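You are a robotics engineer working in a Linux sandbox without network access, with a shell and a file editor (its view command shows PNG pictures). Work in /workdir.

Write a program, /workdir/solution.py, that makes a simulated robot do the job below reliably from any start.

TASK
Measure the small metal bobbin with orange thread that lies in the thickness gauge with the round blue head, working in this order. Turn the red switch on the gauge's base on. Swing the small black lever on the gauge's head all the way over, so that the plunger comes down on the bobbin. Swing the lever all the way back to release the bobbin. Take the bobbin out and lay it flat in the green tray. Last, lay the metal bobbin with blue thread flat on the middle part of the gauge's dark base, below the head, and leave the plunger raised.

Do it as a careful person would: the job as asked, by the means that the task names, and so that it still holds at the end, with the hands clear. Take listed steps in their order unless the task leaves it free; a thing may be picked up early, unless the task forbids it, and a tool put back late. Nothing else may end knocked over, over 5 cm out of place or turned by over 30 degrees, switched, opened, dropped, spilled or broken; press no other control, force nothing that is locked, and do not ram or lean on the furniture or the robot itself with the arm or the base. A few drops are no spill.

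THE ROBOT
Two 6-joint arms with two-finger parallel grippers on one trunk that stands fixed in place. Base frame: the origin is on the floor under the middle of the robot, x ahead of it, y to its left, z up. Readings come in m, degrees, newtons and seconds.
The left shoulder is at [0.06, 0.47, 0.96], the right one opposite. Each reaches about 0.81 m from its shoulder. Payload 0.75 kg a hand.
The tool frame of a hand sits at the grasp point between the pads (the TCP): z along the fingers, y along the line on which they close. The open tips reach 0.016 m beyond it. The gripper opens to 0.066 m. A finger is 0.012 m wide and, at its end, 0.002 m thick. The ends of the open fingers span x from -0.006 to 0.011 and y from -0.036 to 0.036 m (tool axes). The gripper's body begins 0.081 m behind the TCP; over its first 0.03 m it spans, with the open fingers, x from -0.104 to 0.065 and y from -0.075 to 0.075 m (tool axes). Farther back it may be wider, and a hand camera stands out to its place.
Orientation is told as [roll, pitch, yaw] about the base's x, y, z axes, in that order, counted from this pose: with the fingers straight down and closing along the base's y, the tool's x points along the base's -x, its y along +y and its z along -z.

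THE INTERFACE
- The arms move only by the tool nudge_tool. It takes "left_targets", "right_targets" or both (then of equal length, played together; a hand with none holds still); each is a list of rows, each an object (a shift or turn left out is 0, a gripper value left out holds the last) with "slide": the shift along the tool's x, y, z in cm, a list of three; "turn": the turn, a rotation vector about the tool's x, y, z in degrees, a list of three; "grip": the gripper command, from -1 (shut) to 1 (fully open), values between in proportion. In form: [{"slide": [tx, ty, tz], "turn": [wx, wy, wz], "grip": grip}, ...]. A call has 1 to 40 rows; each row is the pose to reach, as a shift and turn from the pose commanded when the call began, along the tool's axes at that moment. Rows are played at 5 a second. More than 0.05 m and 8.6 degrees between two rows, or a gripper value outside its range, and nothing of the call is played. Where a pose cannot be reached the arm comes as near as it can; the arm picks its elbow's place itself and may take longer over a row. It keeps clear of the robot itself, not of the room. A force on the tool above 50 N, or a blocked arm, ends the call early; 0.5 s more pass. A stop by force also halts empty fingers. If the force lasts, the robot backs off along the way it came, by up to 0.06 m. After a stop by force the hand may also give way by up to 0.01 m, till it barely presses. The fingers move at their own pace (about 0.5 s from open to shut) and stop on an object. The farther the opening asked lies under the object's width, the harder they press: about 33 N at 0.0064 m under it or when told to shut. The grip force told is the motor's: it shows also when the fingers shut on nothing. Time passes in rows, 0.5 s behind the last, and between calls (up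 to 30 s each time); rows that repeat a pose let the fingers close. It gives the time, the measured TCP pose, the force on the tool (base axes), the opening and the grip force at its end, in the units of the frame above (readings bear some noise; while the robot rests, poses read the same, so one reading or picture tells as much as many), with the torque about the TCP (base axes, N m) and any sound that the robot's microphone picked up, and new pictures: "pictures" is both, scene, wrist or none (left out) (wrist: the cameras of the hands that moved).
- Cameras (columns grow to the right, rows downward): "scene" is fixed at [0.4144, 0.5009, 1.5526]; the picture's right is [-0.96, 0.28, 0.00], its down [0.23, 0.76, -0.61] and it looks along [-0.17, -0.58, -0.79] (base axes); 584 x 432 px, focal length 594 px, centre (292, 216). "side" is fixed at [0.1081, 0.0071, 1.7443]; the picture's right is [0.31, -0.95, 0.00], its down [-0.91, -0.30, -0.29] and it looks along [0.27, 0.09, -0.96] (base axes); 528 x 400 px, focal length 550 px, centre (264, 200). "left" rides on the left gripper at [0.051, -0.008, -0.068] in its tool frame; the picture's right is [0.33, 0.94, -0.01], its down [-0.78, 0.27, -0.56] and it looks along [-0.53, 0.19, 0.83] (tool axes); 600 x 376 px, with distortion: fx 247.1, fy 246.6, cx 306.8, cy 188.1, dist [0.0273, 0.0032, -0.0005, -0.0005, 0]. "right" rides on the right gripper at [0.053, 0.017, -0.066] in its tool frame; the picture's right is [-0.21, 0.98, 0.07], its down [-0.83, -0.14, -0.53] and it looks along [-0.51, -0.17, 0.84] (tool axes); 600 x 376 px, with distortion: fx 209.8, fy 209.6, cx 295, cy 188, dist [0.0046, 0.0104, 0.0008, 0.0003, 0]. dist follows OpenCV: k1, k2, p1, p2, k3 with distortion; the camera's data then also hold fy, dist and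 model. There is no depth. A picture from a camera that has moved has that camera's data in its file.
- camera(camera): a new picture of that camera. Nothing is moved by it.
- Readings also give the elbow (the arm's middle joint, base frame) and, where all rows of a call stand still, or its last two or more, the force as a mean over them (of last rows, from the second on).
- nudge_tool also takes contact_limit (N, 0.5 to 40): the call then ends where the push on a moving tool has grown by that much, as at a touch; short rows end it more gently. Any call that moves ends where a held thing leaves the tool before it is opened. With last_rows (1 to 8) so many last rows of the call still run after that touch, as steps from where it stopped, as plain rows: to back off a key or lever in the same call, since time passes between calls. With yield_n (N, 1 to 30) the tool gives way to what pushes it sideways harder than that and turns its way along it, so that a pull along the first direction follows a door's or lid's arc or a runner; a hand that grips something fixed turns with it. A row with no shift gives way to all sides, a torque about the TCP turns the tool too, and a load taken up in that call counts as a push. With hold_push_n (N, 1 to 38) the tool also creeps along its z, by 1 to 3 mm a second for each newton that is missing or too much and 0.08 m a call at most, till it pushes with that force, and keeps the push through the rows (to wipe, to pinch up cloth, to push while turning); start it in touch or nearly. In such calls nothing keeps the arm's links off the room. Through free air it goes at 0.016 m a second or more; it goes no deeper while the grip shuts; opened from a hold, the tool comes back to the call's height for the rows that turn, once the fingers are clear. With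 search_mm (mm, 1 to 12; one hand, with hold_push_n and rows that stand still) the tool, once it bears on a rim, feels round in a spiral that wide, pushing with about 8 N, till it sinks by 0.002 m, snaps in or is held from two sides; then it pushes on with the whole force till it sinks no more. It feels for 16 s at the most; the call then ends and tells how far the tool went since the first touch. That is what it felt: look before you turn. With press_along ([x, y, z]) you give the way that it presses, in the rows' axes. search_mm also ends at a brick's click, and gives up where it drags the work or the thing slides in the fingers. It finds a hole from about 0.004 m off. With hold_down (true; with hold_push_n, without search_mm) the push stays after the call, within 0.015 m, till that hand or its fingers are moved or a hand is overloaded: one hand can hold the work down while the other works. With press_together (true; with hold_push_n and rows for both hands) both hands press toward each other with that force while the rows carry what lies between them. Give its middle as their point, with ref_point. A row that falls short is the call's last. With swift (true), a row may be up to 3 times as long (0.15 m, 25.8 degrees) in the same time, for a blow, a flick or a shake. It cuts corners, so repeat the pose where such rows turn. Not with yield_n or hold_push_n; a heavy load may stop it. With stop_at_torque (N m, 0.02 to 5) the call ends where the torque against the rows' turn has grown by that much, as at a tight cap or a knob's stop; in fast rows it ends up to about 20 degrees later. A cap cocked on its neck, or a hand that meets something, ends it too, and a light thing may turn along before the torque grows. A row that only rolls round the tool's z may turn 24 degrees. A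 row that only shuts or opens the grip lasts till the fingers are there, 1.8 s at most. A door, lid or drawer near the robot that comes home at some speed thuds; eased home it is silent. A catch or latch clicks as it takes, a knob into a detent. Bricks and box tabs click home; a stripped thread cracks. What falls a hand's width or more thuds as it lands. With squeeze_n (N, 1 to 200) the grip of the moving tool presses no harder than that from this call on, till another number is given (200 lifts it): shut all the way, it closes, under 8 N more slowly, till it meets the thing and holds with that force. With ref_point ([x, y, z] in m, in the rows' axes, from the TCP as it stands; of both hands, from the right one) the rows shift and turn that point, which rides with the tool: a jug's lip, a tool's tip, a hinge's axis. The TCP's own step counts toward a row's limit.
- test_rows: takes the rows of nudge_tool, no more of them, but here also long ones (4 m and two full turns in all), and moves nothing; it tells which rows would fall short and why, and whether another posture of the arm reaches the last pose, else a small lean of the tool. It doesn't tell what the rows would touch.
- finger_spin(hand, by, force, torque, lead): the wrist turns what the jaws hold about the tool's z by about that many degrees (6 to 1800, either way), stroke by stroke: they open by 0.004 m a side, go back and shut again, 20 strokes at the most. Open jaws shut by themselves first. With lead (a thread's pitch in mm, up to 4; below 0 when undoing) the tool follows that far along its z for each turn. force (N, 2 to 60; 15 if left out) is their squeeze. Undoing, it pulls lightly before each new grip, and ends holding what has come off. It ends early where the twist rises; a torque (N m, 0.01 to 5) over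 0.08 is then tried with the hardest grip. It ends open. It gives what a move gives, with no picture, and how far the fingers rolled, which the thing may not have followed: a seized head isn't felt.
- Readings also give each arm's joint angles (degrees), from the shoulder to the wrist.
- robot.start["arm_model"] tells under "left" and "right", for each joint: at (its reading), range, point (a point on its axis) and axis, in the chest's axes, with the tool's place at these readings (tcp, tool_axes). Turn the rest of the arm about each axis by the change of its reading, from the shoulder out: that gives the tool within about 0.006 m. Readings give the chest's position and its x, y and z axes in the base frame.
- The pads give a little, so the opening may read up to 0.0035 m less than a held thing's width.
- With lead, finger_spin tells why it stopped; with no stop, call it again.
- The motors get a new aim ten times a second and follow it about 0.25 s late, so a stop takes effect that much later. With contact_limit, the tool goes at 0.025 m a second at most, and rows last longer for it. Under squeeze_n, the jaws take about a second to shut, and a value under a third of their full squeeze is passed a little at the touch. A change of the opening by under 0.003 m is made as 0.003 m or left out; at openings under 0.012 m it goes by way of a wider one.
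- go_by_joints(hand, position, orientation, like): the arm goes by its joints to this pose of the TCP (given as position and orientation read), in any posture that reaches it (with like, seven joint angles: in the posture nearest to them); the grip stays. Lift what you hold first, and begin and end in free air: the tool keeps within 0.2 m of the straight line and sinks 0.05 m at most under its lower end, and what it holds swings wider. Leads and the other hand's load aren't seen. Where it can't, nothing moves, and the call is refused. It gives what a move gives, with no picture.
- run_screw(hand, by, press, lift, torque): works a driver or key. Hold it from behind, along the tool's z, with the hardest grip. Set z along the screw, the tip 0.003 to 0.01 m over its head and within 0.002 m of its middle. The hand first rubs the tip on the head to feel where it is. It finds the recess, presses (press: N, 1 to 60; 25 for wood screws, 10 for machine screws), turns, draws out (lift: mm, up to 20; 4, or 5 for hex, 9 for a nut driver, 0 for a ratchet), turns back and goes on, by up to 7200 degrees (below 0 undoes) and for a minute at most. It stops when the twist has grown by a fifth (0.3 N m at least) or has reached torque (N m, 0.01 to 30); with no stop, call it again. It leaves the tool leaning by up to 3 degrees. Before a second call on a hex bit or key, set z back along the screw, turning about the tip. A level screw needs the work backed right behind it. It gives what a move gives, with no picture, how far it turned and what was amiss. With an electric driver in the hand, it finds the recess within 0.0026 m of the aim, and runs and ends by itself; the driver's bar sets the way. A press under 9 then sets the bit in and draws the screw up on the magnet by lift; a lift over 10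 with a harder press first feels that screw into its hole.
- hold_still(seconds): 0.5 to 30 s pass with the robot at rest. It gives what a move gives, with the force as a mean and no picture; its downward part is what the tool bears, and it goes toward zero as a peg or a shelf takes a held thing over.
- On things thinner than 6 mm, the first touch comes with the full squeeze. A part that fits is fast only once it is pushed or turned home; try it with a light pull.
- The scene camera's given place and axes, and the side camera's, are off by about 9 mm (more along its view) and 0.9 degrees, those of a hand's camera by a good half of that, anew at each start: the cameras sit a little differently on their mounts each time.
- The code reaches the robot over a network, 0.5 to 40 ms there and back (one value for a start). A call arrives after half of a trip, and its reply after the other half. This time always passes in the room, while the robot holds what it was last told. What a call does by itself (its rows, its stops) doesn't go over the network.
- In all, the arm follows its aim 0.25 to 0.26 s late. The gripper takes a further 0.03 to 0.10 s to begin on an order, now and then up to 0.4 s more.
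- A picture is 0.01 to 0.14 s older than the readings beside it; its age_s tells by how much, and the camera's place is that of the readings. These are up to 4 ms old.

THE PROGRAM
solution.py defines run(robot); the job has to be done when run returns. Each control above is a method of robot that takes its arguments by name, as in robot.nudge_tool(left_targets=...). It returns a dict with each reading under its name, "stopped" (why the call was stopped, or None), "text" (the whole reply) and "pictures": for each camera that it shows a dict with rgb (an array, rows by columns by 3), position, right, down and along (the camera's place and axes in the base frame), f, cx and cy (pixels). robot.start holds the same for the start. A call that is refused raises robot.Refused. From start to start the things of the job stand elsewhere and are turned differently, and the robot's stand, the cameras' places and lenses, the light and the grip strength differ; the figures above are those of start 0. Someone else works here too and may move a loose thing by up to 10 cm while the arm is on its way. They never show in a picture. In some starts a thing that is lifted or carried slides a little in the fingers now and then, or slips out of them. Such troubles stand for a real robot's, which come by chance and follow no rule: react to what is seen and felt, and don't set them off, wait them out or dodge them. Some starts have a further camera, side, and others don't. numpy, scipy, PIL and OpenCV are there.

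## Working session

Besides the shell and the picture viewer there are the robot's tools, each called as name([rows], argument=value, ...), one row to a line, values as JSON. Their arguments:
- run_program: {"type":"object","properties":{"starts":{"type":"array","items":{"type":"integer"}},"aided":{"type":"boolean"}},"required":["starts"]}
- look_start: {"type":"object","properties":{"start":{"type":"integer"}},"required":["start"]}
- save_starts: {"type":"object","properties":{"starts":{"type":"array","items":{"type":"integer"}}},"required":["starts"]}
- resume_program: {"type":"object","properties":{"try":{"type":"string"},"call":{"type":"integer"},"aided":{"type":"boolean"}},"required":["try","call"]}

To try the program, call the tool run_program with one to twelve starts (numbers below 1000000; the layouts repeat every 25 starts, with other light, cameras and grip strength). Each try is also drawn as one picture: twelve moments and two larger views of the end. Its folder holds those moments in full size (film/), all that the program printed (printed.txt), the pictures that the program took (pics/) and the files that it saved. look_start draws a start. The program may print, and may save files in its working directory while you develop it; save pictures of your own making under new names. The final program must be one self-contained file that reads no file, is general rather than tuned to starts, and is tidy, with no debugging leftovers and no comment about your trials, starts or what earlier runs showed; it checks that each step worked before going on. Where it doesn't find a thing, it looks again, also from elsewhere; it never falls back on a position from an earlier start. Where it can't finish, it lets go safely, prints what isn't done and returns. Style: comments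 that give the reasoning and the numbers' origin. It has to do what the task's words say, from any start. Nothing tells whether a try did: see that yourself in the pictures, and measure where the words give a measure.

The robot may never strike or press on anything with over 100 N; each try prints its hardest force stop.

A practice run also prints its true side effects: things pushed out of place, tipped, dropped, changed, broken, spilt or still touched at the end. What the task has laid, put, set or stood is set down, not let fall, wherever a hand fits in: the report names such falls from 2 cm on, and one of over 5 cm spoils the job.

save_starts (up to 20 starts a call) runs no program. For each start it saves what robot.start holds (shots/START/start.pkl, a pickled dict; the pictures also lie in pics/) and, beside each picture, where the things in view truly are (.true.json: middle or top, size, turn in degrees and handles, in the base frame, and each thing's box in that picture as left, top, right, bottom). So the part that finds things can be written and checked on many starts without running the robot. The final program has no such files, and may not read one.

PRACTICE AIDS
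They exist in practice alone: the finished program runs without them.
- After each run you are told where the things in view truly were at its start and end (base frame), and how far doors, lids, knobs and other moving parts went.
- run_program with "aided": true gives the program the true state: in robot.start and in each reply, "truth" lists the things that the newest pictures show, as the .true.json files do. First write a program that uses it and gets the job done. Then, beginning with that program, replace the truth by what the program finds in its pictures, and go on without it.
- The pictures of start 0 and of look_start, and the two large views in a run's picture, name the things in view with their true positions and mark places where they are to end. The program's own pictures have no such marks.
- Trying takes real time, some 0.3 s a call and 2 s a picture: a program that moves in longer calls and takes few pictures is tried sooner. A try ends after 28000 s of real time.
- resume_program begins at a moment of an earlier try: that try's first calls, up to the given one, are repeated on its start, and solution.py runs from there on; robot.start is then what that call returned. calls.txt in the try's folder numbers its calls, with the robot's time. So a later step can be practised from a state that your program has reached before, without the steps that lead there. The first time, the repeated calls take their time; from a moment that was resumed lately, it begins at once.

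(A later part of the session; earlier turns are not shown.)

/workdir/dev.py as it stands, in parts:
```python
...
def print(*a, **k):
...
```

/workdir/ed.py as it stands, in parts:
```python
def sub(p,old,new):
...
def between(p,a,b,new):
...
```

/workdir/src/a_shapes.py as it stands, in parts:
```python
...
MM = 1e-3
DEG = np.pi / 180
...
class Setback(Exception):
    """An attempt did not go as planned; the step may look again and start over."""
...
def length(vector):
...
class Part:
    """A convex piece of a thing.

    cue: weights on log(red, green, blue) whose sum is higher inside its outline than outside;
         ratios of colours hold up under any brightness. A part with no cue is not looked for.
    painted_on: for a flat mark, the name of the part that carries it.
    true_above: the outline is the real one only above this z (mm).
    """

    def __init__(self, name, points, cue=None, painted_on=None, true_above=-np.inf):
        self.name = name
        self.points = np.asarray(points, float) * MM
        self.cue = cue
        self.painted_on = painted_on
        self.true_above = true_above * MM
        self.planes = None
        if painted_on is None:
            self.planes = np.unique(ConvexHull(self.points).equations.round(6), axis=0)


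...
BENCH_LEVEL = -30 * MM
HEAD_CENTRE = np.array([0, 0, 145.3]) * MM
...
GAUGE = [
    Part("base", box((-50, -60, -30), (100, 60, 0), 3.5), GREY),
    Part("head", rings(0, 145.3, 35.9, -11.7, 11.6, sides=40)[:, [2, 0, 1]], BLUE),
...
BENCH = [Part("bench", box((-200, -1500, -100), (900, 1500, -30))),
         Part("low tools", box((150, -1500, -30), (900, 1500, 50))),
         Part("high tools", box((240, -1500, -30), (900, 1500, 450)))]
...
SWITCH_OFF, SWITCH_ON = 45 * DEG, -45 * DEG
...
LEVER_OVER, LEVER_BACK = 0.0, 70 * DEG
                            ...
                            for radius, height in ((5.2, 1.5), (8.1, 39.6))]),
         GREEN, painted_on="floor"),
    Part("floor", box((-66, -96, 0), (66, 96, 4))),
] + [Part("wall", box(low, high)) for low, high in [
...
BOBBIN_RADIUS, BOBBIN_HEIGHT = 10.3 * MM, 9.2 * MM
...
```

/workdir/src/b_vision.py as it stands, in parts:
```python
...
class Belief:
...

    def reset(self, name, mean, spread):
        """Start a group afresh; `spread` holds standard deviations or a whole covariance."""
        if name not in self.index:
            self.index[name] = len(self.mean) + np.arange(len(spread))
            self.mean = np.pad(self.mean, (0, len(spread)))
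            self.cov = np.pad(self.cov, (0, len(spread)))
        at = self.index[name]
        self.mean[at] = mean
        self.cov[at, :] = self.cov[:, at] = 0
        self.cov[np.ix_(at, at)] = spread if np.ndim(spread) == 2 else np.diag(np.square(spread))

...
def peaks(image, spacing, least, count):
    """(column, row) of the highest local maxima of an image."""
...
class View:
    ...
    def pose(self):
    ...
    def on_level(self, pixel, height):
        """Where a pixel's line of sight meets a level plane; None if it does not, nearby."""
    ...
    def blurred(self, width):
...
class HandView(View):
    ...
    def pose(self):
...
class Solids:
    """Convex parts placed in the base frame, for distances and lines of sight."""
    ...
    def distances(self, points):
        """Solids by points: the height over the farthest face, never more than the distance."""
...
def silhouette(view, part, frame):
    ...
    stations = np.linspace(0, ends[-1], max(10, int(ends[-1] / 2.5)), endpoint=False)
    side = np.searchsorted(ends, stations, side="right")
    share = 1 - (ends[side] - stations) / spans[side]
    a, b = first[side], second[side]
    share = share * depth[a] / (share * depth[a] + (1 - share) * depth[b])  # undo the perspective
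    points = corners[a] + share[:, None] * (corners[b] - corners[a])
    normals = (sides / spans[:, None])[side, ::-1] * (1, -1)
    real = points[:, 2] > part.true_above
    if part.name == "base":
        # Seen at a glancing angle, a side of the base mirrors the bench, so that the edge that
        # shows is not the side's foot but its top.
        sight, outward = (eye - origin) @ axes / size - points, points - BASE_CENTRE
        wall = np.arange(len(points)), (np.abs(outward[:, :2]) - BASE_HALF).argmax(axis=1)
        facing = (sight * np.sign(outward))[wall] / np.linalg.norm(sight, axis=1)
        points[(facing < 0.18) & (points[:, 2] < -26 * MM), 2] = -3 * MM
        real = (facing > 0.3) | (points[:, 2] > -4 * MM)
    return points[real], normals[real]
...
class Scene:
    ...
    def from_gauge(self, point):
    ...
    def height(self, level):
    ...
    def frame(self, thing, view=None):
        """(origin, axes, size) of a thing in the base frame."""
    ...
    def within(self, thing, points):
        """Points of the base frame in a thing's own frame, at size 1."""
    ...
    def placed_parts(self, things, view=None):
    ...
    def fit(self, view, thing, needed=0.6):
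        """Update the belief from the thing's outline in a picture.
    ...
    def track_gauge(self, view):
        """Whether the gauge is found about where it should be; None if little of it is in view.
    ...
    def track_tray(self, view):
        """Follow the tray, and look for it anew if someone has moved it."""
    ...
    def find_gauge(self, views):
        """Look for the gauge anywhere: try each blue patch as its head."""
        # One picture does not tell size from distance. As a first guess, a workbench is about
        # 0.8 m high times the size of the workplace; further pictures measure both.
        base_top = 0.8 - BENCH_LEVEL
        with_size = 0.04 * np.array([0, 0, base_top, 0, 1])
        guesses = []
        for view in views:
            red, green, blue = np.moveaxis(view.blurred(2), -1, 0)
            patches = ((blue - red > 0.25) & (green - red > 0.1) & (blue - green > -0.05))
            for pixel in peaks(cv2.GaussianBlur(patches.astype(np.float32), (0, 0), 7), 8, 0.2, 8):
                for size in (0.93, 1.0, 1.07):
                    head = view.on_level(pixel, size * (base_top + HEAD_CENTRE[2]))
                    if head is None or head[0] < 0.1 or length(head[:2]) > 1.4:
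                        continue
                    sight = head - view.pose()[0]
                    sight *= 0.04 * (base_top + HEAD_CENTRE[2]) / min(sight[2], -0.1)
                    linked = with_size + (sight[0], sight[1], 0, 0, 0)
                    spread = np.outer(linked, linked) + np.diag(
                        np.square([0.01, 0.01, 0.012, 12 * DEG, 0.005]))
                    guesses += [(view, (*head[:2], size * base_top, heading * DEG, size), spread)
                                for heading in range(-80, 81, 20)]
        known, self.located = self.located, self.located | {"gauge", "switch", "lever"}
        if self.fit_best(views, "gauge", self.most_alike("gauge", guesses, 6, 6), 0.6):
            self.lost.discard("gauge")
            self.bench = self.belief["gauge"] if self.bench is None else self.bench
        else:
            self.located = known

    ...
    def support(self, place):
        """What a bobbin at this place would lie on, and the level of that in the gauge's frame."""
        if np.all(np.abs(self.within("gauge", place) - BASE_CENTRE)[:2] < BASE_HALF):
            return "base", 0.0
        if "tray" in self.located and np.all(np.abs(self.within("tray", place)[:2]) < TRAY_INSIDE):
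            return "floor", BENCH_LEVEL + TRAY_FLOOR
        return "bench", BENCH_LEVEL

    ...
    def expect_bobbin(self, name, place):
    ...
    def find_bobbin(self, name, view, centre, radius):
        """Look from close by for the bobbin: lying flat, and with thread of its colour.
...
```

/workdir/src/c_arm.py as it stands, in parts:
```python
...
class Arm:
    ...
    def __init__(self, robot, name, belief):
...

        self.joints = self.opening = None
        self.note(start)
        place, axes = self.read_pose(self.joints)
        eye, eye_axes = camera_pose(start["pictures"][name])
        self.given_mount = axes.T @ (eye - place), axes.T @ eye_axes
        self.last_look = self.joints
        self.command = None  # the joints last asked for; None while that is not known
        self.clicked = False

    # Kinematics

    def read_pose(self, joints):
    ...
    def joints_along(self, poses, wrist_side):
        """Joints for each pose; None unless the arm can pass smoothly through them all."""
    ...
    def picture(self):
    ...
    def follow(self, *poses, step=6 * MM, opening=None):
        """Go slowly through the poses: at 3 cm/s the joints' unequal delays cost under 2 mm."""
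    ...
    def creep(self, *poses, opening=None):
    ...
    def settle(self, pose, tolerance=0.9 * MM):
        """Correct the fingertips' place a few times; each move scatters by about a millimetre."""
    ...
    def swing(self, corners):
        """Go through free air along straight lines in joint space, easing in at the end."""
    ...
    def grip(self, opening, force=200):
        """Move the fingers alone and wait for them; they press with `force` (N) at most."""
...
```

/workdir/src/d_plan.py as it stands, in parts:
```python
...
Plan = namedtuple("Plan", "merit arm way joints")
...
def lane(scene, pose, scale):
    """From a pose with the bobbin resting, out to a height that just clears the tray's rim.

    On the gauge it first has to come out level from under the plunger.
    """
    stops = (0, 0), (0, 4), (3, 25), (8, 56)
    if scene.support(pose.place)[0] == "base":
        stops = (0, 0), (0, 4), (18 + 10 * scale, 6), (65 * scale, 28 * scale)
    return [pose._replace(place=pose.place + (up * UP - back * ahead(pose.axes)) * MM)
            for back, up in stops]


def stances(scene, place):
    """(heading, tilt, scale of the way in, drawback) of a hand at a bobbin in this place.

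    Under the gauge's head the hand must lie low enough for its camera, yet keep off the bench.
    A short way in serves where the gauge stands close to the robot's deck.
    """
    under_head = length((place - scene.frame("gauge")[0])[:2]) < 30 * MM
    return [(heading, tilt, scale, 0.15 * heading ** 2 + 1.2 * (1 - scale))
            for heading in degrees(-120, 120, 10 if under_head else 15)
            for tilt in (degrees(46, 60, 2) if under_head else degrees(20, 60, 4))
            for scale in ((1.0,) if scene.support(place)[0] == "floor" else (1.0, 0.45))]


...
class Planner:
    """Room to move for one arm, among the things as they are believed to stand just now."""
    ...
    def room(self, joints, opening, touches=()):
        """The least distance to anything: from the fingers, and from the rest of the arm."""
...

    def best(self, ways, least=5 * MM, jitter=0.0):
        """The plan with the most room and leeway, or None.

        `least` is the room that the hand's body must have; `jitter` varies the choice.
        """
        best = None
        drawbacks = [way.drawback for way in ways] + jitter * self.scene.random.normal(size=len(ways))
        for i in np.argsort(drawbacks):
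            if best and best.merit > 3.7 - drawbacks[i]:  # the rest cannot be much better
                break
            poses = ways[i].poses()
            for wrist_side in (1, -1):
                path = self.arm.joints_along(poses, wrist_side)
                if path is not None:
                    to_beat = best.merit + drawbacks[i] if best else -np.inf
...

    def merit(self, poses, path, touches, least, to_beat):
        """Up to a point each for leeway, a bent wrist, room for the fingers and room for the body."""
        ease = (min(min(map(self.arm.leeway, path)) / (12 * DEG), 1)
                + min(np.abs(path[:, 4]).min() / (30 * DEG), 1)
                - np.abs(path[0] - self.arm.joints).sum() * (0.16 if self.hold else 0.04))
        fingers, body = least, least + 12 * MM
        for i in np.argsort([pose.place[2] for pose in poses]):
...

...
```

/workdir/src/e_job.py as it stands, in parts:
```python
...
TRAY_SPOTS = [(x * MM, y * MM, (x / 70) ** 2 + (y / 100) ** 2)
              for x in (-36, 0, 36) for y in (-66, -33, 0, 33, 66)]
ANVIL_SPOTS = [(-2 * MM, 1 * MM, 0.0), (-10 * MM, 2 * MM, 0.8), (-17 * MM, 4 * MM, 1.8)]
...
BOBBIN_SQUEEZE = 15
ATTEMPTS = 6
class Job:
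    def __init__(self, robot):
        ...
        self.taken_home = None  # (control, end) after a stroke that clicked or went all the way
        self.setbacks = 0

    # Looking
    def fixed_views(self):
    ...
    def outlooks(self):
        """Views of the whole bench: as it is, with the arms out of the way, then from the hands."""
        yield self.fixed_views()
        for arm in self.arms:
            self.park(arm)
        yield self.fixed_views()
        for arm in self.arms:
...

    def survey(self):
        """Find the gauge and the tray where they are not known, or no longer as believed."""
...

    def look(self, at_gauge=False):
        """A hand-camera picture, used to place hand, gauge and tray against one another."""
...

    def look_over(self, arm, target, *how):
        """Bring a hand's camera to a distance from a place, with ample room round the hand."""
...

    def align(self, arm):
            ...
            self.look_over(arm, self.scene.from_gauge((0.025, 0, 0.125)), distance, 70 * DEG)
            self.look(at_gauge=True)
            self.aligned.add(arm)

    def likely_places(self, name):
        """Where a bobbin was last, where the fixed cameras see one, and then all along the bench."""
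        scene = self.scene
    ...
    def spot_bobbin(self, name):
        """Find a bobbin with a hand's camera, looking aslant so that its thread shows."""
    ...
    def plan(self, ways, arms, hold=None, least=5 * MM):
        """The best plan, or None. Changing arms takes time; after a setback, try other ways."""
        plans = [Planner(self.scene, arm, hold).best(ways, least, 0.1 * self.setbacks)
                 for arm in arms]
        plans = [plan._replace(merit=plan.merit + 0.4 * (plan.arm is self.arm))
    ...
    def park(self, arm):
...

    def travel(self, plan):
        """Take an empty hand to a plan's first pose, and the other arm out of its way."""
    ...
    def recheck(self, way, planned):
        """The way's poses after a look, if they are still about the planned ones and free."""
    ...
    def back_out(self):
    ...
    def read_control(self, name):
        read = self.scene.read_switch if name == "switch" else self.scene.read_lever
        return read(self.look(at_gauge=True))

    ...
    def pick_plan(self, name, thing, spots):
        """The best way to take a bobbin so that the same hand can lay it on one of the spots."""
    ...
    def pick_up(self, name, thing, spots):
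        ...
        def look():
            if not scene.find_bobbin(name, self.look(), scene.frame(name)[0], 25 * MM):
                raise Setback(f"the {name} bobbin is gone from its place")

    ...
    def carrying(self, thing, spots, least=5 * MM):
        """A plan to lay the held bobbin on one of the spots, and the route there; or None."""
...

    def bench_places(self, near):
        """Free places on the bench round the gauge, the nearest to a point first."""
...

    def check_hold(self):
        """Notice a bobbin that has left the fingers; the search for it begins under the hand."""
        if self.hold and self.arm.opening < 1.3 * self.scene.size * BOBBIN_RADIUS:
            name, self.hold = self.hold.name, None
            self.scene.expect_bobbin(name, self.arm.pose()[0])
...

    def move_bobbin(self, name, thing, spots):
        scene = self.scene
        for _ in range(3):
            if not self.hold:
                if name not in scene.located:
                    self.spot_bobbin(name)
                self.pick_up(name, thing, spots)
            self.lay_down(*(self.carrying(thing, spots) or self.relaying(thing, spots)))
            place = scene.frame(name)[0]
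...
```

```bash
cd /workdir && grep -H "look \[" runs/01[123]*/dev.txt | grep -E "'g0\.[0-5]" | cut -c1-170 | head -50; echo; grep -h PRINT runs/01[123]*/dev.txt | cut -d' ' -f2- | sort | uniq -c
```

```text
runs/011_start5/dev.txt:[197] look ['g0.41', 't0.78'] tip [   5.  -178.2   38.8] corr [-0.1  0.  -0. ] k 1.0498
runs/011_start5/dev.txt:[207] look ['g0.00', 't0.00'] tip [-169.1   56.4   35.8] corr [-0.   0.1  0.3] k 1.0499
runs/011_start5/dev.txt:[209] look ['g0.00', 't0.00'] tip [-141.6   56.9   -0.8] corr [-0.   0.   0.1] k 1.05
runs/012_start10/dev.txt:[167] look ['g0.53', 'g0.46', 't0.89'] tip [ -40.7 -234.7   41. ] corr [ 0.1 -0.  -0.1] k 0.9531
runs/012_start10/dev.txt:[169] look ['g0.26', 't0.81'] tip [ -33.5 -236.6    9.5] corr [0.  0.  0.1] k 0.9531
runs/012_start11/dev.txt:[209] look ['g0.00', 't0.66'] tip [ -16.6 -178.1   34. ] corr [ 0.4  0.1 -0.1] k 1.0536
runs/012_start11/dev.txt:[211] look ['g0.00', 't0.54'] tip [ -16.4 -179.3    3. ] corr [-0.  0. -0.] k 1.0536
runs/012_start13/dev.txt:[176] look ['g0.52', 't0.98'] tip [  19.2 -170.6    7.8] corr [ 0.1  0.1 -0. ] k 0.9452
runs/012_start13/dev.txt:[198] look ['g0.00', 't0.00'] tip [-52.6 140.    4.5] corr [-0.  0.  0.] k 0.9441
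runs/012_start19/dev.txt:[157] look ['g0.00', 't0.72'] tip [  20.6 -266.9   42. ] corr [ 0.2  0.1 -0.2] k 0.9314
runs/012_start19/dev.txt:[159] look ['g0.00', 't0.61'] tip [  19.5 -271.     9.6] corr [0.  0.1 0.1] k 0.9315
runs/012_start20/dev.txt:[251] look ['g0.00', 't0.98'] tip [ -64.7 -175.3   30.8] corr [-0.1 -0.1 -0.4] k 1.0767
runs/012_start20/dev.txt:[253] look ['g0.00', 't0.85'] tip [ -64.5 -178.3    3.1] corr [-0.1 -0.  -0.2] k 1.0766
runs/012_start20/dev.txt:[259] look ['g0.11', 't1.00'] tip [ -76.5 -135.6   36.9] corr [-0.  0.  0.] k 1.0766
runs/012_start4/dev.txt:[75] look ['g0.51', 'g0.79', 't0.00'] tip [-23.9 117.7 189.5] corr [-6.  -3.1 -1. ] k 0.9351
runs/012_start4/dev.txt:[175] look ['g0.18', 't0.76'] tip [ -99.6 -148.9   40. ] corr [ 0.  -0.2 -0.1] k 0.9374
runs/012_start4/dev.txt:[177] look ['g0.53', 't0.47'] tip [-100.4 -154.     6.9] corr [ 0. -0. -0.] k 0.9374
runs/012_start4/dev.txt:[183] look ['g0.00', 't0.71'] tip [ -99.8 -129.5    5.4] corr [ 0. -0.  0.] k 0.9374
runs/012_start4/dev.txt:[195] look ['g0.00', 't0.93'] tip [ -93.  -184.1   50.1] corr [ 0.1 -0.1 -0.2] k 0.9367
runs/012_start4/dev.txt:[197] look ['g0.00', 't0.57'] tip [ -98.  -164.     5.9] corr [ 0. -0. -0.] k 0.9365
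runs/012_start4/dev.txt:[208] look ['g0.00', 't0.65'] tip [  20.6 -273.6   37. ] corr [ 0.  -0.1  0.1] k 0.9364
runs/012_start4/dev.txt:[210] look ['g0.00', 't0.58'] tip [  22.6 -266.2    5.9] corr [-0. -0.  0.] k 0.9364
runs/012_start4/dev.txt:[217] look ['g0.00', 't0.69'] tip [  19.6 -299.9   53.3] corr [-0.  0.  0.] k 0.9364
runs/013_start1/dev.txt:[160] look ['g0.00', 't0.91'] tip [ -18.1 -317.2   34.1] corr [-0.1  0.  -0.2] k 1.027
runs/013_start1/dev.txt:[162] look ['g0.00', 't0.59'] tip [ -18.7 -321.     4.2] corr [-0.  0.  0.] k 1.027
runs/013_start1/dev.txt:[168] look ['g0.00', 't0.95'] tip [ -32.1 -279.2   42.4] corr [-0.  0. -0.] k 1.027
runs/013_start1/dev.txt:[174] look ['g0.00', 't0.00'] tip [-192.   163.6   62.2] corr [-0.   0.   0.1] k 1.0269
runs/013_start1/dev.txt:[176] look ['g0.00', 't0.00'] tip [-118.   163.    33.2] corr [-0.   0.   0.1] k 1.0269
runs/013_start1/dev.txt:[178] look ['g0.00', 't0.00'] tip [-86.9 162.9  -2. ] corr [-0.   0.   0.1] k 1.0267
runs/013_start11/dev.txt:[251] look ['g0.58', 'g0.57', 't1.00'] tip [ -54.3 -145.9   37.5] corr [-0.1  0.  -0.1] k 1.0537
runs/013_start114/dev.txt:[73] look ['g0.58', 'g0.61', 't0.75'] tip [-29.7 106.2 216.6] corr [-5.7 -1.1 -2.2] k 1.0289
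runs/013_start114/dev.txt:[163] look ['g0.00', 't0.61'] tip [  13.7 -310.5   34.3] corr [-0.2 -0.4 -0. ] k 1.0288
runs/013_start114/dev.txt:[165] look ['g0.00', 't0.57'] tip [  20.3 -309.1    3.8] corr [0. 0. 0.] k 1.0288
runs/013_start114/dev.txt:[173] look ['g0.00', 't0.71'] tip [  -1.2 -270.7   44.2] corr [-0.1 -0.1 -0.3] k 1.0286
runs/013_start115/dev.txt:[128] look ['g0.00', 't0.95'] tip [  -8.4 -193.3   33.4] corr [ 0.  -0.  -0.3] k 1.0233
runs/013_start115/dev.txt:[130] look ['g0.00', 't0.87'] tip [  -5.4 -198.4    5.4] corr [-0. -0.  0.] k 1.0234
runs/013_start115/dev.txt:[148] look ['g0.00', 't0.00'] tip [-28.4 188.8  -0.6] corr [-0.   0.   0.1] k 1.0224
runs/013_start116/dev.txt:[146] look ['g0.00', 't0.92'] tip [   3.4 -216.7    5.3] corr [-0.   0.  -0.1] k 0.9726
runs/013_start6/dev.txt:[159] look ['g0.00', 't0.63'] tip [ -58.5 -237.2   33.4] corr [-0.  -0.2 -0.2] k 1.0434
runs/013_start6/dev.txt:[161] look ['g0.00', 't0.89'] tip [ -58.4 -239.2    2.7] corr [0.1 0.1 0.5] k 1.0437
runs/013_start6/dev.txt:[167] look ['g0.00', 't0.74'] tip [ -74.6 -194.5   37. ] corr [-0.   0.1  0.4] k 1.0439
runs/013_start7/dev.txt:[32] look ['g0.49', 'g0.60', 't0.00'] tip [-18.7 -58.5  38. ] corr [-0.2  2.6  0.1] k 0.9291
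runs/013_start7/dev.txt:[176] look ['g0.00', 't0.82'] tip [ -24.6 -270.2   39.5] corr [ 0.   0.1 -0. ] k 0.9297
runs/013_start7/dev.txt:[178] look ['g0.00', 'g0.00', 't0.50'] tip [ -23.3 -272.     7.4] corr [-0.  0. -0.] k 0.9297
runs/013_start7/dev.txt:[184] look ['g0.00', 't0.78'] tip [ -57.1 -238.6   48.7] corr [0.  0.1 0.2] k 0.9298
runs/013_start7/dev.txt:[215] look ['g0.57', 'g0.56', 't0.00'] tip [-101.6   47.8    0.9] corr [ 0.  -0.  -0.1] k 0.9294
runs/013_start7/dev.txt:[235] look ['g0.00', 't0.24'] tip [-101.1   -0.7    0.9] corr [-0.1 -0.  -0. ] k 0.9294
runs/013_start8/dev.txt:[70] look ['g0.58', 'g0.71', 't0.97'] tip [-31.1 108.7 216. ] corr [-5.2 -2.3  0.9] k 0.9631
runs/013_start8/dev.txt:[174] look ['g0.00', 't0.76'] tip [  -6.7 -283.5   36.2] corr [0.  0.3 0.2] k 0.9643
runs/013_start8/dev.txt:[176] look ['g0.00', 't0.96'] tip [  -5.5 -288.3    4.4] corr [-0.   0.1  0.1] k 0.9643

     19 PRINT Done.
      9 PRINT Starting the step over: the hand camera does not find the gauge.
      1 PRINT Starting the step over: the right arm cannot follow the line.
      3 PRINT Starting the step over: the right arm was held up (fell short).
      1 PRINT Starting the step over: the switch does not come to its end.
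      3 PRINT Starting the step over: things do not stand where the move was planned for.
      1 PRINT Traceback (most recent call last):
```

```bash
cd /workdir && grep -E "PLAN|PRINT|bobbin|swing" runs/012_start4/dev.txt | cut -c1-170 | tail -42; cat t_plan.py
```

```text
[153] PLAN left viewing_ways 3.3 [-60.  65.] q [ 41.  18. 144. 153.  50.  12.]
[156]   swing left 2 err [-0.  -0.6 -0.1 -0.1 -0.3 -0.1]
[157] bobbin orange 0.2 (array([0.6, 7.3, 4.6]), 'orange')
[157] PLAN left picking_ways 2.4 [-90.   56.   57.3] q [ 26.  29. 119.  89.  50.  43.]
[158]   swing left 1 err [ 0.  -0.3  0.3  0.3 -0.2 -0.3]
[159] bobbin orange 0.025 (array([0.2, 7. , 4.6]), 'orange')
[161] bobbin orange 0.025 (array([0. , 7.6, 4.6]), 'orange')
[174]   swing left 3 err [ 0.  -0.1 -0.1 -0.2 -0.1  0. ]
[183] bobbin orange 0.025 (array([-100.8, -152.6,  -25.4]), 'orange')
[183] PLAN right viewing_ways 3.7 [ 0. 65.] q [ 94.  45.  55. -64.  91. -78.]
[186]   swing left 4 err [ 0.6 -0.1  0.  -0.2  0.1  0.6]
[189]   swing right 1 err [ 0.   0.1 -0.3  0.4 -0.1  0.2]
[190] PLAN right viewing_ways 4.3 [ 0. 65.] q [ 87.  46.  63. -61.  84. -73.]
[191]   swing right 1 err [ 0.   0.2  0.   0.2  0.  -0. ]
[192] PLAN right picking_ways 4.8 [105.   24.   57.3] q [ 47.  18. 117.  40.  37.  99.]
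[194]   swing right 2 err [-0.   0.3 -0.1 -0.1  0.3 -0.1]
[195] bobbin orange 0.025 (array([-102.3, -154.3,  -25.4]), None)
[197] bobbin orange 0.025 (array([-102.4, -153.6,  -25.4]), None)
[207]   swing right 1 err [ 0.   0.1  0.2  0.1  0.1 -0.3]
[217] bobbin orange 0.025 (array([  22.9, -266.3,  -21.4]), None)
[219]   swing right 1 err [-0.2 -0.2 -0.1  0.3 -0.1 -0. ]
[221] PLAN right viewing_ways 1.8 [90. 55.] q [ 61.  29. 109. 120.  24.  48.]
[223]   swing right 1 err [ 0.1 -0.1  0.2  0.2 -0.2 -0.1]
[224] bobbin blue 0.2 False
[224] PLAN right viewing_ways 1.9 [90. 55.] q [ 61.  29. 109. 119.  24.  48.]
[225]   swing right 1 err [ 0.2 -0.1  0.1  0.1 -0.2  0. ]
[226] bobbin blue 0.2 False
[226] PLAN right viewing_ways 1.8 [90. 55.] q [ 62.  31. 105. 117.  23.  51.]
[227]   swing right 2 err [ 0.  -0.  -0.5 -0.7 -0.4  0.6]
[228] bobbin blue 0.2 False
[228] PLAN left viewing_ways 2.6 [-75.  65.] q [ 33.  25. 142. 131.  58.  13.]
[230]   swing right 2 err [ 0.2 -0.   0.7 -0.1 -0.1 -0.1]
[233]   swing left 1 err [-0.1 -0.4 -0.1 -0.4 -0.2  0.4]
[234] bobbin blue 0.2 (array([-128.5,   70.5,  -25.4]), 'blue')
[234] PLAN left picking_ways 2.9 [-120.    40.    57.3] q [ 31.  22. 123.  55.  53.  50.]
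[235]   swing left 1 err [-0.   0.4 -0.2  0.1 -0.2  0.1]
[236] bobbin blue 0.025 (array([-128.4,   69.3,  -25.4]), 'blue')
[238] bobbin blue 0.025 (array([-128.2,   70. ,  -25.4]), None)
[247]   swing left 1 err [-0.  -0.1 -0.1 -0.1 -0.  -0.2]
[259] bobbin blue 0.025 (array([ 0.3, -0.5,  4.6]), 'blue')
[261]   swing left 1 err [-0.3  0.2 -0.2  0.2  0.1 -0.4]
[261] PRINT Done.
import sys,time,pickle
from lib import *
from tab import truth,gauge_truth
np.set_printoptions(precision=0,suppress=True,linewidth=200)
class R: pass
def setup(s):
    r=R(); r.start=pickle.load(open(f'shots/{s}/start.pkl','rb')); j=Job(r); sc=j.scene
    o,yaw,k=gauge_truth(s); T=truth(s); tr=T['green work tray']
    sc.belief.reset('gauge',(*o,yaw,k),[0]*5); sc.belief.reset('tray',(*tr['top'][:2],tr['yaw']*DEG),[0]*3); sc.bench=sc.belief['gauge']; sc.located|={'gauge','switch','lever','tray'}
    sc.expect_bobbin('orange',sc.from_gauge((0,.008,0)))
    sc.expect_bobbin('blue',[np.array(t['centre']) for kk,t in T.items() if kk.startswith('bobbin[') and 0.04<np.linalg.norm(np.array(t['centre'])-o)<0.3][0])
    return j
def txt(j,b,hold=None):
    if b is None: return '-'
    arm=b.arm; pl=Planner(j.scene,arm,hold); P=b.way.poses(); path=arm.joints_along(P,np.sign(b.joints[4])); rm=np.min([pl.room(q,p.opening,b.way.touches) for q,p in zip(path,P)],0)
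    return f"{arm.name[0]}{b.merit:.1f}{np.round(np.array(b.way.poses.args)/DEG).astype(int).tolist()}r{rm[0]*1000:.0f}/{rm[1]*1000:.0f}l{min(map(arm.leeway,path))/DEG:.0f}".replace(' ','')
if __name__=='__main__':
  for s in eval(sys.argv[1]):
    j=setup(s); sc=j.scene; out=[]; t0=time.time()
    if 'S' in sys.argv[2]:
        for a in (45,10,-20,-35):
            sc.belief.reset('switch',a*DEG,[0]); out.append(txt(j,j.plan(switch_ways(sc,SWITCH_ON),j.arms)))
    if 'L' in sys.argv[2]:
        for now,goal in ((70,0),(0,70)):
            sc.belief.reset('lever',now*DEG,[0]); out+=[txt(j,j.plan(lever_ways(sc,goal*DEG),[a])) for a in j.arms]
    if 'B' in sys.argv[2]:
        sc.belief.reset('switch',SWITCH_ON,[0])
        for n,thing,spots in (('orange','tray',TRAY_SPOTS),('blue','gauge',ANVIL_SPOTS)):
          for leg in range(3):
            p=j.pick_plan(n,thing,spots) or j.plan([w for r in (CAMERA_UP,CAMERA_DOWN) for w in picking_ways(sc,n,40*DEG,r)],j.arms); out.append(n[0].upper()+txt(j,p))
            if not p: break
            P=p.way.poses(); j.arm=p.arm; p.arm.joints=p.arm.joints_along(P,np.sign(p.joints[4]))[-1]
            j.hold=h=Hold(n,P[3].axes.T@(sc.frame(n)[0]-P[3].place)*(1,0,1),*tilt_and_roll(P[3].axes)); sc.located.discard(n)
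            c=j.carrying(thing,spots); direct=c is not None
            if not c:
                try: c=j.relaying(thing,spots)
                except Setback: pass
            l,C=c or (None,None)
            out.append(('>' if direct else 'RELAY')+txt(j,l,h)); j.hold=None
            if l:
                Q=np.vstack([np.linspace(a,b,20) for a,b in zip([j.arm.joints]+C,C)]); T=sc.within('gauge',np.array([j.arm.true_pose(q)[0] for q in Q])); out.append(f'n{len(C)}z{T[:,2].max()*1000:.0f}x{T[:,0].min()*1000:.0f}'+'FLIP'*bool(Q[0,4]*Q[-1,4]<0))
                sc.expect_bobbin(n,l.way.poses()[3].place)
            if direct or not l: break
    print(s,*out,round(time.time()-t0),flush=True)
```

```bash
cd /workdir && export OMP_NUM_THREADS=1 && cp -r src old/src_013b && python3 - <<'EOF'
from ed import *
# the part that a bobbin can lie on bears the thing's name
sub('a_shapes.py','Part("base", box','Part("gauge", box')
sub('a_shapes.py','painted_on="floor"','painted_on="tray"')
sub('a_shapes.py','Part("floor", box','Part("tray", box')
sub('a_shapes.py','"""A convex piece of a thing.\n','"""A convex piece of a thing; its base, floor or body bears the thing\'s own name.\n')
sub('b_vision.py','if part.name == "base":','if part.name == "gauge":')
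sub('b_vision.py','return "base", 0.0','return "gauge", 0.0')
sub('b_vision.py','return "floor", BENCH','return "tray", BENCH')
sub('d_plan.py','[0] == "base":','[0] == "gauge":')
sub('d_plan.py','[0] == "floor" else','[0] == "tray" else')
between('b_vision.py','''        base_top = 0.8 - BENCH_LEVEL
''','''        known, self.located = self.located, self.located | {"gauge", "switch", "lever"}''','''        base_top, sizes, doubt = 0.8 - BENCH_LEVEL, (0.93, 1.0, 1.07), 0.04
        if "gauge" in self.located:
            base_top, sizes = self.height(0) / self.size, [self.size]
            doubt = self.belief.spread("gauge")[4]
        head_level = base_top + HEAD_CENTRE[2]
        guesses = []
        for view in views:
            red, green, blue = np.moveaxis(view.blurred(2), -1, 0)
            patches = ((blue - red > 0.25) & (green - red > 0.1) & (blue - green > -0.05))
            for pixel in peaks(cv2.GaussianBlur(patches.astype(np.float32), (0, 0), 7), 8, 0.2, 8):
                for size in sizes:
                    head = view.on_level(pixel, size * head_level)
                    if head is None or head[0] < 0.1 or length(head[:2]) > 1.4:
                        continue
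                    sight = head - view.pose()[0]
                    sight *= head_level / min(sight[2], -0.1)
                    linked = doubt * np.array([*sight[:2], base_top, 0, 1])
                    spread = np.outer(linked, linked) + np.diag(
                        np.square([0.01, 0.01, 0.3 * doubt, 12 * DEG, doubt / 8]))
                    guesses += [(view, (*head[:2], size * base_top, heading * DEG, size), spread)
                                for heading in range(-80, 81, 20)]
''')
sub('b_vision.py','''    def reset(self, name, mean, spread):''','''    def spread(self, name):
        return np.sqrt(self.cov.diagonal()[self.index[name]])

    def reset(self, name, mean, spread):''')
# taboo instead of jitter
sub('c_arm.py','''        self.clicked = False

    # Kinematics''','''        self.clicked = False
        self.shunned = []  # the postures in which the present step has gone wrong

    # Kinematics''')
between('d_plan.py','    def best(self, ways','    def merit(','''    def best(self, ways, least=5 * MM):
        """The plan with the most room and leeway, or None; the hand's body needs `least` room."""
        best = None
        for way in sorted(ways, key=lambda way: way.drawback):
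            if best and best.merit > 3.7 - way.drawback:  # the rest cannot be much better
                break
            poses = way.poses()
            for wrist_side in (1, -1):
                path = self.arm.joints_along(poses, wrist_side)
                if path is not None:
                    to_beat = best.merit + way.drawback if best else -np.inf
                    merit = self.merit(poses, path, way.touches, least, to_beat)
                    if merit > to_beat:
                        best = Plan(merit - way.drawback, self.arm, way, path[0])
        return best

''')
sub('d_plan.py','''                - np.abs(path[0] - self.arm.joints).sum() * (0.16 if self.hold else 0.04))''','''                - np.abs(path[0] - self.arm.joints).sum() * (0.16 if self.hold else 0.04)
                - sum(0.7 * np.exp(-length(path[0] - joints) ** 2) for joints in self.arm.shunned))''')
sub('d_plan.py','"""Up to a point each for leeway, a bent wrist, room for the fingers and room for the body."""','"""Up to a point each for leeway, a bent wrist, and room for fingers and for body."""')
sub('e_job.py','''        self.setbacks = 0
''','')
sub('e_job.py','''        """The best plan, or None. Changing arms takes time; after a setback, try other ways."""
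        plans = [Planner(self.scene, arm, hold).best(ways, least, 0.1 * self.setbacks)
                 for arm in arms]''','''        """The best plan, or None. Changing arms takes time, so the one at work is preferred."""
        plans = [Planner(self.scene, arm, hold).best(ways, least) for arm in arms]''')
sub('e_job.py','''        yield self.fixed_views()
        for arm in self.arms:
            self.park(arm)
        yield self.fixed_views()''','''        yield self.fixed_views()
        self.withdraw()
        yield self.fixed_views()''')
between('e_job.py','    def look(self','    def look_over(','''    def look(self, at="bench"):
        """A hand-camera picture, used to place hand, gauge and tray against one another.

        `at` is the thing that the hand is about to come close to: that must not have been lost.
        """
        scene = self.scene
        if at == "tray":  # from close by, the hand camera may see only a corner of it
            for view in self.fixed_views():
                scene.track_tray(view)
        view = self.arm.picture()
        if self.arm.opening > 45 * MM:
            scene.fit(view, "fingers")
        if not scene.track_gauge(view) and at == "gauge":
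            scene.lost.add("gauge")
        scene.track_tray(view)
        if at in scene.lost:
            raise Setback(f"the {at} is not seen where it was")
        return view

''')
sub('e_job.py','''            self.look(at_gauge=True)''','''            self.look(at="gauge")''')
sub('e_job.py','''read(self.look(at_gauge=True))''','''read(self.look(at="gauge"))''')
sub('e_job.py','''        """Where a bobbin was last, where the fixed cameras see one, and then all along the bench."""''','''        """Where a bobbin was last, where the fixed cameras see one, then all along the bench."""''')
sub('e_job.py','''        for arm in self.arms:
            self.park(arm)
        yield from''','''        self.withdraw()
        yield from''')
sub('e_job.py','''    def travel(self, plan):''','''    def withdraw(self):
        """Fold both arms away; a held bobbin is laid on the bench first."""
        if self.hold:
            self.lay_down(*self.carrying_to_bench(self.arm.pose()[0]))
        for arm in self.arms:
            self.park(arm)

    def travel(self, plan):''')
sub('e_job.py','''            if not scene.find_bobbin(name, self.look(), scene.frame(name)[0], 25 * MM):
                raise''','''            view = self.look(at=scene.support(scene.frame(name)[0])[0])
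            if not scene.find_bobbin(name, view, scene.frame(name)[0], 25 * MM):
                raise''')
between('e_job.py','    def bench_places(','    def check_hold(','''    def carrying_to_bench(self, near, suits=lambda place: True):
        """The same for a free place on the bench, the nearest to a point among those that suit."""
        scene = self.scene
        things = Solids(scene.placed_parts(scene.located))
        grid = np.array([scene.from_gauge((x, y, BENCH_LEVEL + 2 * MM))
                         for x in (-0.1, -0.05, 0.0, 0.05) for y in np.arange(-0.3, 0.31, 0.05)])
        free = grid[things.distances(grid).min(axis=0) > 38 * MM]
        for place in filter(suits, sorted(free, key=lambda place: length(place - near))):
            if carrying := self.carrying("bench", [(*scene.within("bench", place)[:2], 0)], 10 * MM):
                return carrying
        raise Setback(f"the hand finds no place for the {self.hold.name} bobbin")

    def relaying(self, thing, spots):
        """Where the hand cannot reach the spots: to a place on the bench from which a hand can."""
        scene, name, here = self.scene, self.hold.name, self.arm.pose()[0]

        def leads_on(place):
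            scene.expect_bobbin(name, place)
            onward = length(place - taken_from) > 30 * MM and self.pick_plan(name, thing, spots)
            scene.located.remove(name)
            return onward

        taken_from = scene.frame(name)[0]
        return self.carrying_to_bench((here + scene.frame(thing)[0]) / 2, leads_on)

    def lay_down(self, plan, corners):
        scene, arm, name = self.scene, self.arm, self.hold.name
        arm.swing(corners)
        poses = plan.way.poses()
        support, _ = scene.support(poses[3].place)
        for stop in (0, 1):
            self.look(at=support)
            poses = self.recheck(plan.way, poses)
            self.way_out = poses[stop::-1]
            arm.follow(*poses[stop:stop + 2])
        self.check_hold()
        arm.settle(poses[2], 1.5 * MM)
        arm.creep(poses[3])
        self.hold = None
        scene.expect_bobbin(name, poses[3].place)
        arm.grip(poses[4].opening)
        self.way_out = poses[5:]
        self.back_out()
        arm.grip(poses[6].opening)
        if not scene.find_bobbin(name, self.look(), poses[3].place, 25 * MM):
            raise Setback(f"the {name} bobbin does not lie flat where it was laid")

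''')
between('e_job.py','    def move_bobbin(',None,'''    def in_place(self, name, thing):
        place = self.scene.frame(name)[0]
        return self.scene.support(place)[0] == thing and (
            thing == "tray" or length(self.scene.within("gauge", place)[:2]) < 25 * MM)

    def move_bobbin(self, name, thing, spots):
        for _ in range(3):
            if not self.hold:
                if name not in self.scene.located:
                    self.spot_bobbin(name)
                if self.in_place(name, thing) and not self.pick_plan(name, thing, spots):
                    return  # it has slipped into its place, and no hand fits in to lay it anew
                self.pick_up(name, thing, spots)
            self.lay_down(*(self.carrying(thing, spots) or self.relaying(thing, spots)))
            if self.in_place(name, thing):
                return
        raise Setback(f"the {name} bobbin does not come to lie in its place")

    def attempt(self, step):
        """Do a step, starting it over from free air after each setback."""
        for arm in self.arms:
            arm.shunned.clear()
        for _ in range(ATTEMPTS):
            try:
                self.back_out()
                self.check_hold()
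                self.survey()
                step()
                return True
            except (Setback, self.robot.Refused) as setback:
                print(f"Starting the step over: {setback}.")
                if self.arm:
                    self.arm.shunned.append(self.arm.joints)
        return False

    def run(self):
        steps = [
            ("turn the switch on", self.work_control, "switch", SWITCH_OFF, SWITCH_ON),
            ("swing the lever over", self.work_control, "lever", LEVER_BACK, LEVER_OVER),
            ("swing the lever back", self.work_control, "lever", LEVER_OVER, LEVER_BACK),
            # From here on the hands work low over the bench and must know where it lies.
            ("find the blue bobbin", self.spot_bobbin, "blue"),
            ("lay the orange bobbin in the tray", self.move_bobbin, "orange", "tray", TRAY_SPOTS),
            ("lay the blue bobbin on the gauge", self.move_bobbin, "blue", "gauge", ANVIL_SPOTS),
        ]
        while steps and self.attempt(partial(*steps[0][1:])):
            del steps[0]
        undone = [label for label, *_ in steps]
        if not self.attempt(self.withdraw):
            undone.append("take the hands away")
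        print("Not done: " + "; ".join(undone) if undone else "Done.")


def run(robot):
    Job(robot).run()
''')
sub('e_job.py','''        if self.hold and self.arm.opening < 1.3 * self.scene.size * BOBBIN_RADIUS:
''','''        if not self.hold:
            return
        self.arm.grip(0, BOBBIN_SQUEEZE)
        if self.arm.opening < 1.3 * self.scene.size * BOBBIN_RADIUS:
''')
EOF
./build.sh dev.py; cat par.sh; cat t_lev.py; ./par.sh t_plan.py B 2>&1 | tail -30
```

```text
unused [] long [783, 799, 1542, 1576, 1853]
#!/bin/bash
export OMP_NUM_THREADS=1; s=$1; shift
python3 $s 'range(0,25,2)' "$@" > /tmp/a.txt 2>&1 & python3 $s 'range(1,25,2)' "$@" > /tmp/b.txt 2>&1; wait; cat /tmp/a.txt /tmp/b.txt | sort -n -s
from t_plan import *
for s in eval(sys.argv[1]):
    j=setup(s); sc=j.scene; print(s,sc.belief['gauge']*(1e3,1e3,1e3,1/DEG,100))
    for now,goal in ((70,0),(46,0),(30,0),(0,70),(40,70),(56,70),(64,70)):
        sc.belief.reset('lever',now*DEG,[0]); print('  ',now,goal,*[txt(j,j.plan(lever_ways(sc,goal*DEG),[a])) for a in j.arms])
0 Or3.7[0,54,57]r4/10l11 >r3.5[0,0,-15,40,57]r3/23l27 n4z52x-65 Br4.4[75,40,57]r36/18l5 >r2.5[0,0,0,54,57]r2/13l12 n3z64x-109FLIP 27
1 Or3.9[-20,54,57]r4/11l40 >r3.1[0,0,-75,36,57]r4/17l55 n3z51x-57 Br5.7[0,40,57]r79/18l29 >r3.0[0,0,-20,54,57]r2/12l41 n1z35x-70 40
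2 Or3.5[0,54,57]r3/12l8 >r3.6[0,0,0,40,57]r3/17l32 n2z43x-64 Bl4.7[0,52,57]r110/20l32 >l3.4[0,0,-10,54,57]r4/10l15 n1z36x-98 24
3 Or3.4[0,54,57]r3/11l5 >r3.4[0,0,-15,40,57]r3/23l32 n1z41x-65 Br5.1[60,40,57]r17/18l12 >r2.4[-1,0,10,52,57]r2/16l13 n1z38x-87 21
4 Ol2.0[-90,56,57]r5/5l31 RELAYl1.4[-6,-9,-90,40,26]r20/13l25 n3z37x-126 Or3.9[-90,20,57]r16/13l22 >r3.7[0,0,-60,20,57]r4/29l32 n1z37x-100 Bl2.8[-120,40,57]r33/18l38 >l1.7[0,0,-70,58,57]r1/6l33 n1z49x-127 156
5 Or4.1[0,56,57]r4/12l29 >r3.6[0,0,-30,40,57]r4/22l44 n2z46x-57 Br5.4[0,36,57]r52/15l21 >r2.8[0,0,-20,54,57]r1/14l20 n1z35x-110 25
6 Or3.5[0,56,57]r4/12l7 >r3.3[0,0,-75,40,57]r4/23l16 n2z41x-61 Br5.5[30,56,57]r82/18l8 >r3.1[-1,0,0,54,57]r5/16l10 n1z32x-126 25
7 Or3.1[0,54,26]r3/13l10 >r3.3[0,0,-45,40,57]r3/23l31 n3z41x-26 Br4.8[45,28,57]r12/16l12 >r0.9[-1,0,0,46,26]r3/17l14 n3z40x-86 34
8 Ol2.4[-10,54,57]r4/11l10 RELAYl2.9[-6,-6,-45,40,57]r37/19l7 n1z35x-102 Or5.0[0,36,57]r44/32l26 >r3.9[0,0,-45,36,57]r4/22l21 n1z36x-101 Bl5.3[0,52,57]r90/40l31 >l3.5[0,0,-10,54,57]r5/12l10 n1z35x-134 117
9 Or3.8[0,54,57]r3/13l8 >r3.5[0,0,-30,40,57]r3/20l36 n1z41x-77 Br5.2[30,52,57]r59/17l5 >r3.2[0,0,0,54,57]r3/13l10 n1z37x-112 22
10 Ol3.3[0,60,57]r4/17l23 >l3.0[0,0,0,44,57]r3/19l12 n3z49x-62FLIP Bl4.9[-30,40,57]r53/18l21 >l2.2[0,0,-30,56,57]r1/9l21 n1z40x-57 15
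11 Or3.7[-40,54,57]r4/14l31 >r3.2[0,-2,-45,40,57]r4/22l25 n2z52x-66 Br5.5[-15,40,57]r84/18l42 >r3.2[0,0,-40,48,57]r5/9l31 n1z33x-76 23
12 Or3.5[-20,54,57]r3/11l19 >r3.0[0,0,15,36,57]r3/17l18 n2z107x-62FLIP Br5.6[0,40,57]r48/18l12 >r2.8[0,0,-20,54,57]r2/14l20 n1z38x-63 30
13 Or2.6[-50,48,26]r3/6l10 >r2.7[0,-2,-30,24,57]r3/18l46 n4z119x-136 Br2.8[60,24,26]r31/7l12 >r-0.7[-1,0,-50,46,26]r4/6l13 n3z82x-47 57
14 Or3.6[0,54,57]r4/12l7 >r3.3[0,0,-60,36,57]r4/25l27 n4z53x-58 Bl4.4[15,40,57]r103/18l38 >l3.0[0,0,-10,52,57]r3/9l16 n1z34x-68 24
15 Or3.8[0,56,57]r4/11l46 >r3.5[0,0,-45,40,57]r4/18l49 n3z48x-59 Br5.5[0,40,57]r83/18l20 >r2.7[0,0,-10,56,57]r2/13l44 n1z35x-61 27
16 Ol3.4[-30,56,57]r3/9l30 >l3.1[0,0,0,40,57]r4/23l23 n2z68x-94FLIP Bl5.3[-15,40,57]r62/18l33 >l2.5[0,0,-30,54,57]r2/8l31 n1z36x-60 35
17 Or3.7[0,54,57]r4/12l7 >r3.2[0,2,-60,40,57]r4/22l33 n3z37x-64 Bl4.6[0,40,57]r69/18l41 >l3.3[0,0,-10,54,57]r3/16l47 n1z34x-72 27
18 Ol2.5[0,54,57]r3/9l30 RELAYl3.2[-3,-9,-30,32,57]r35/24l22 n1z37x-64 Or4.8[-30,32,57]r29/21l14 >r3.8[0,0,-30,32,57]r4/23l30 n1z39x-50 Bl4.8[60,40,57]r29/18l28 >l2.9[0,0,0,54,57]r2/13l30 n1z40x-105 50
19 Or3.5[-30,54,57]r3/8l15 >r3.3[0,0,-60,40,57]r3/23l36 n2z117x-123 Br4.9[-30,28,57]r13/15l11 >r1.4[-1,0,-40,48,57]r4/15l12 n1z38x-68 53
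20 Or4.0[0,54,57]r4/12l30 >r3.3[0,-2,-60,40,57]r4/21l36 n2z41x-60 Bl4.3[-30,40,57]r6/18l31 >l3.0[0,0,-10,54,57]r3/14l14 n1z33x-58 22
21 Or3.8[0,56,57]r4/11l17 >r3.2[0,0,-15,36,57]r4/28l50 n2z57x-57 Bl4.4[0,40,57]r109/18l47 >l2.8[0,0,-10,54,57]r3/11l21 n1z34x-59 26
22 Or3.9[0,54,57]r4/14l14 >r2.9[0,0,0,36,57]r4/31l32 n3z49x-62 Br5.4[-30,40,57]r115/18l37 >r3.0[0,0,-30,52,57]r3/14l22 n1z42x-57 25
23 Or3.7[0,54,57]r4/13l7 >r3.4[0,0,0,40,57]r3/23l38 n1z47x-76 Bl4.5[15,40,57]r79/18l32 >l3.0[0,0,-10,54,57]r2/14l19 n1z38x-67 24
24 Or3.1[0,54,57]r4/8l5 >r3.5[0,0,-15,40,57]r3/23l28 n2z54x-65 Bl4.4[30,44,57]r68/16l25 >l3.4[0,0,0,54,57]r3/13l13 n1z38x-119 21
```

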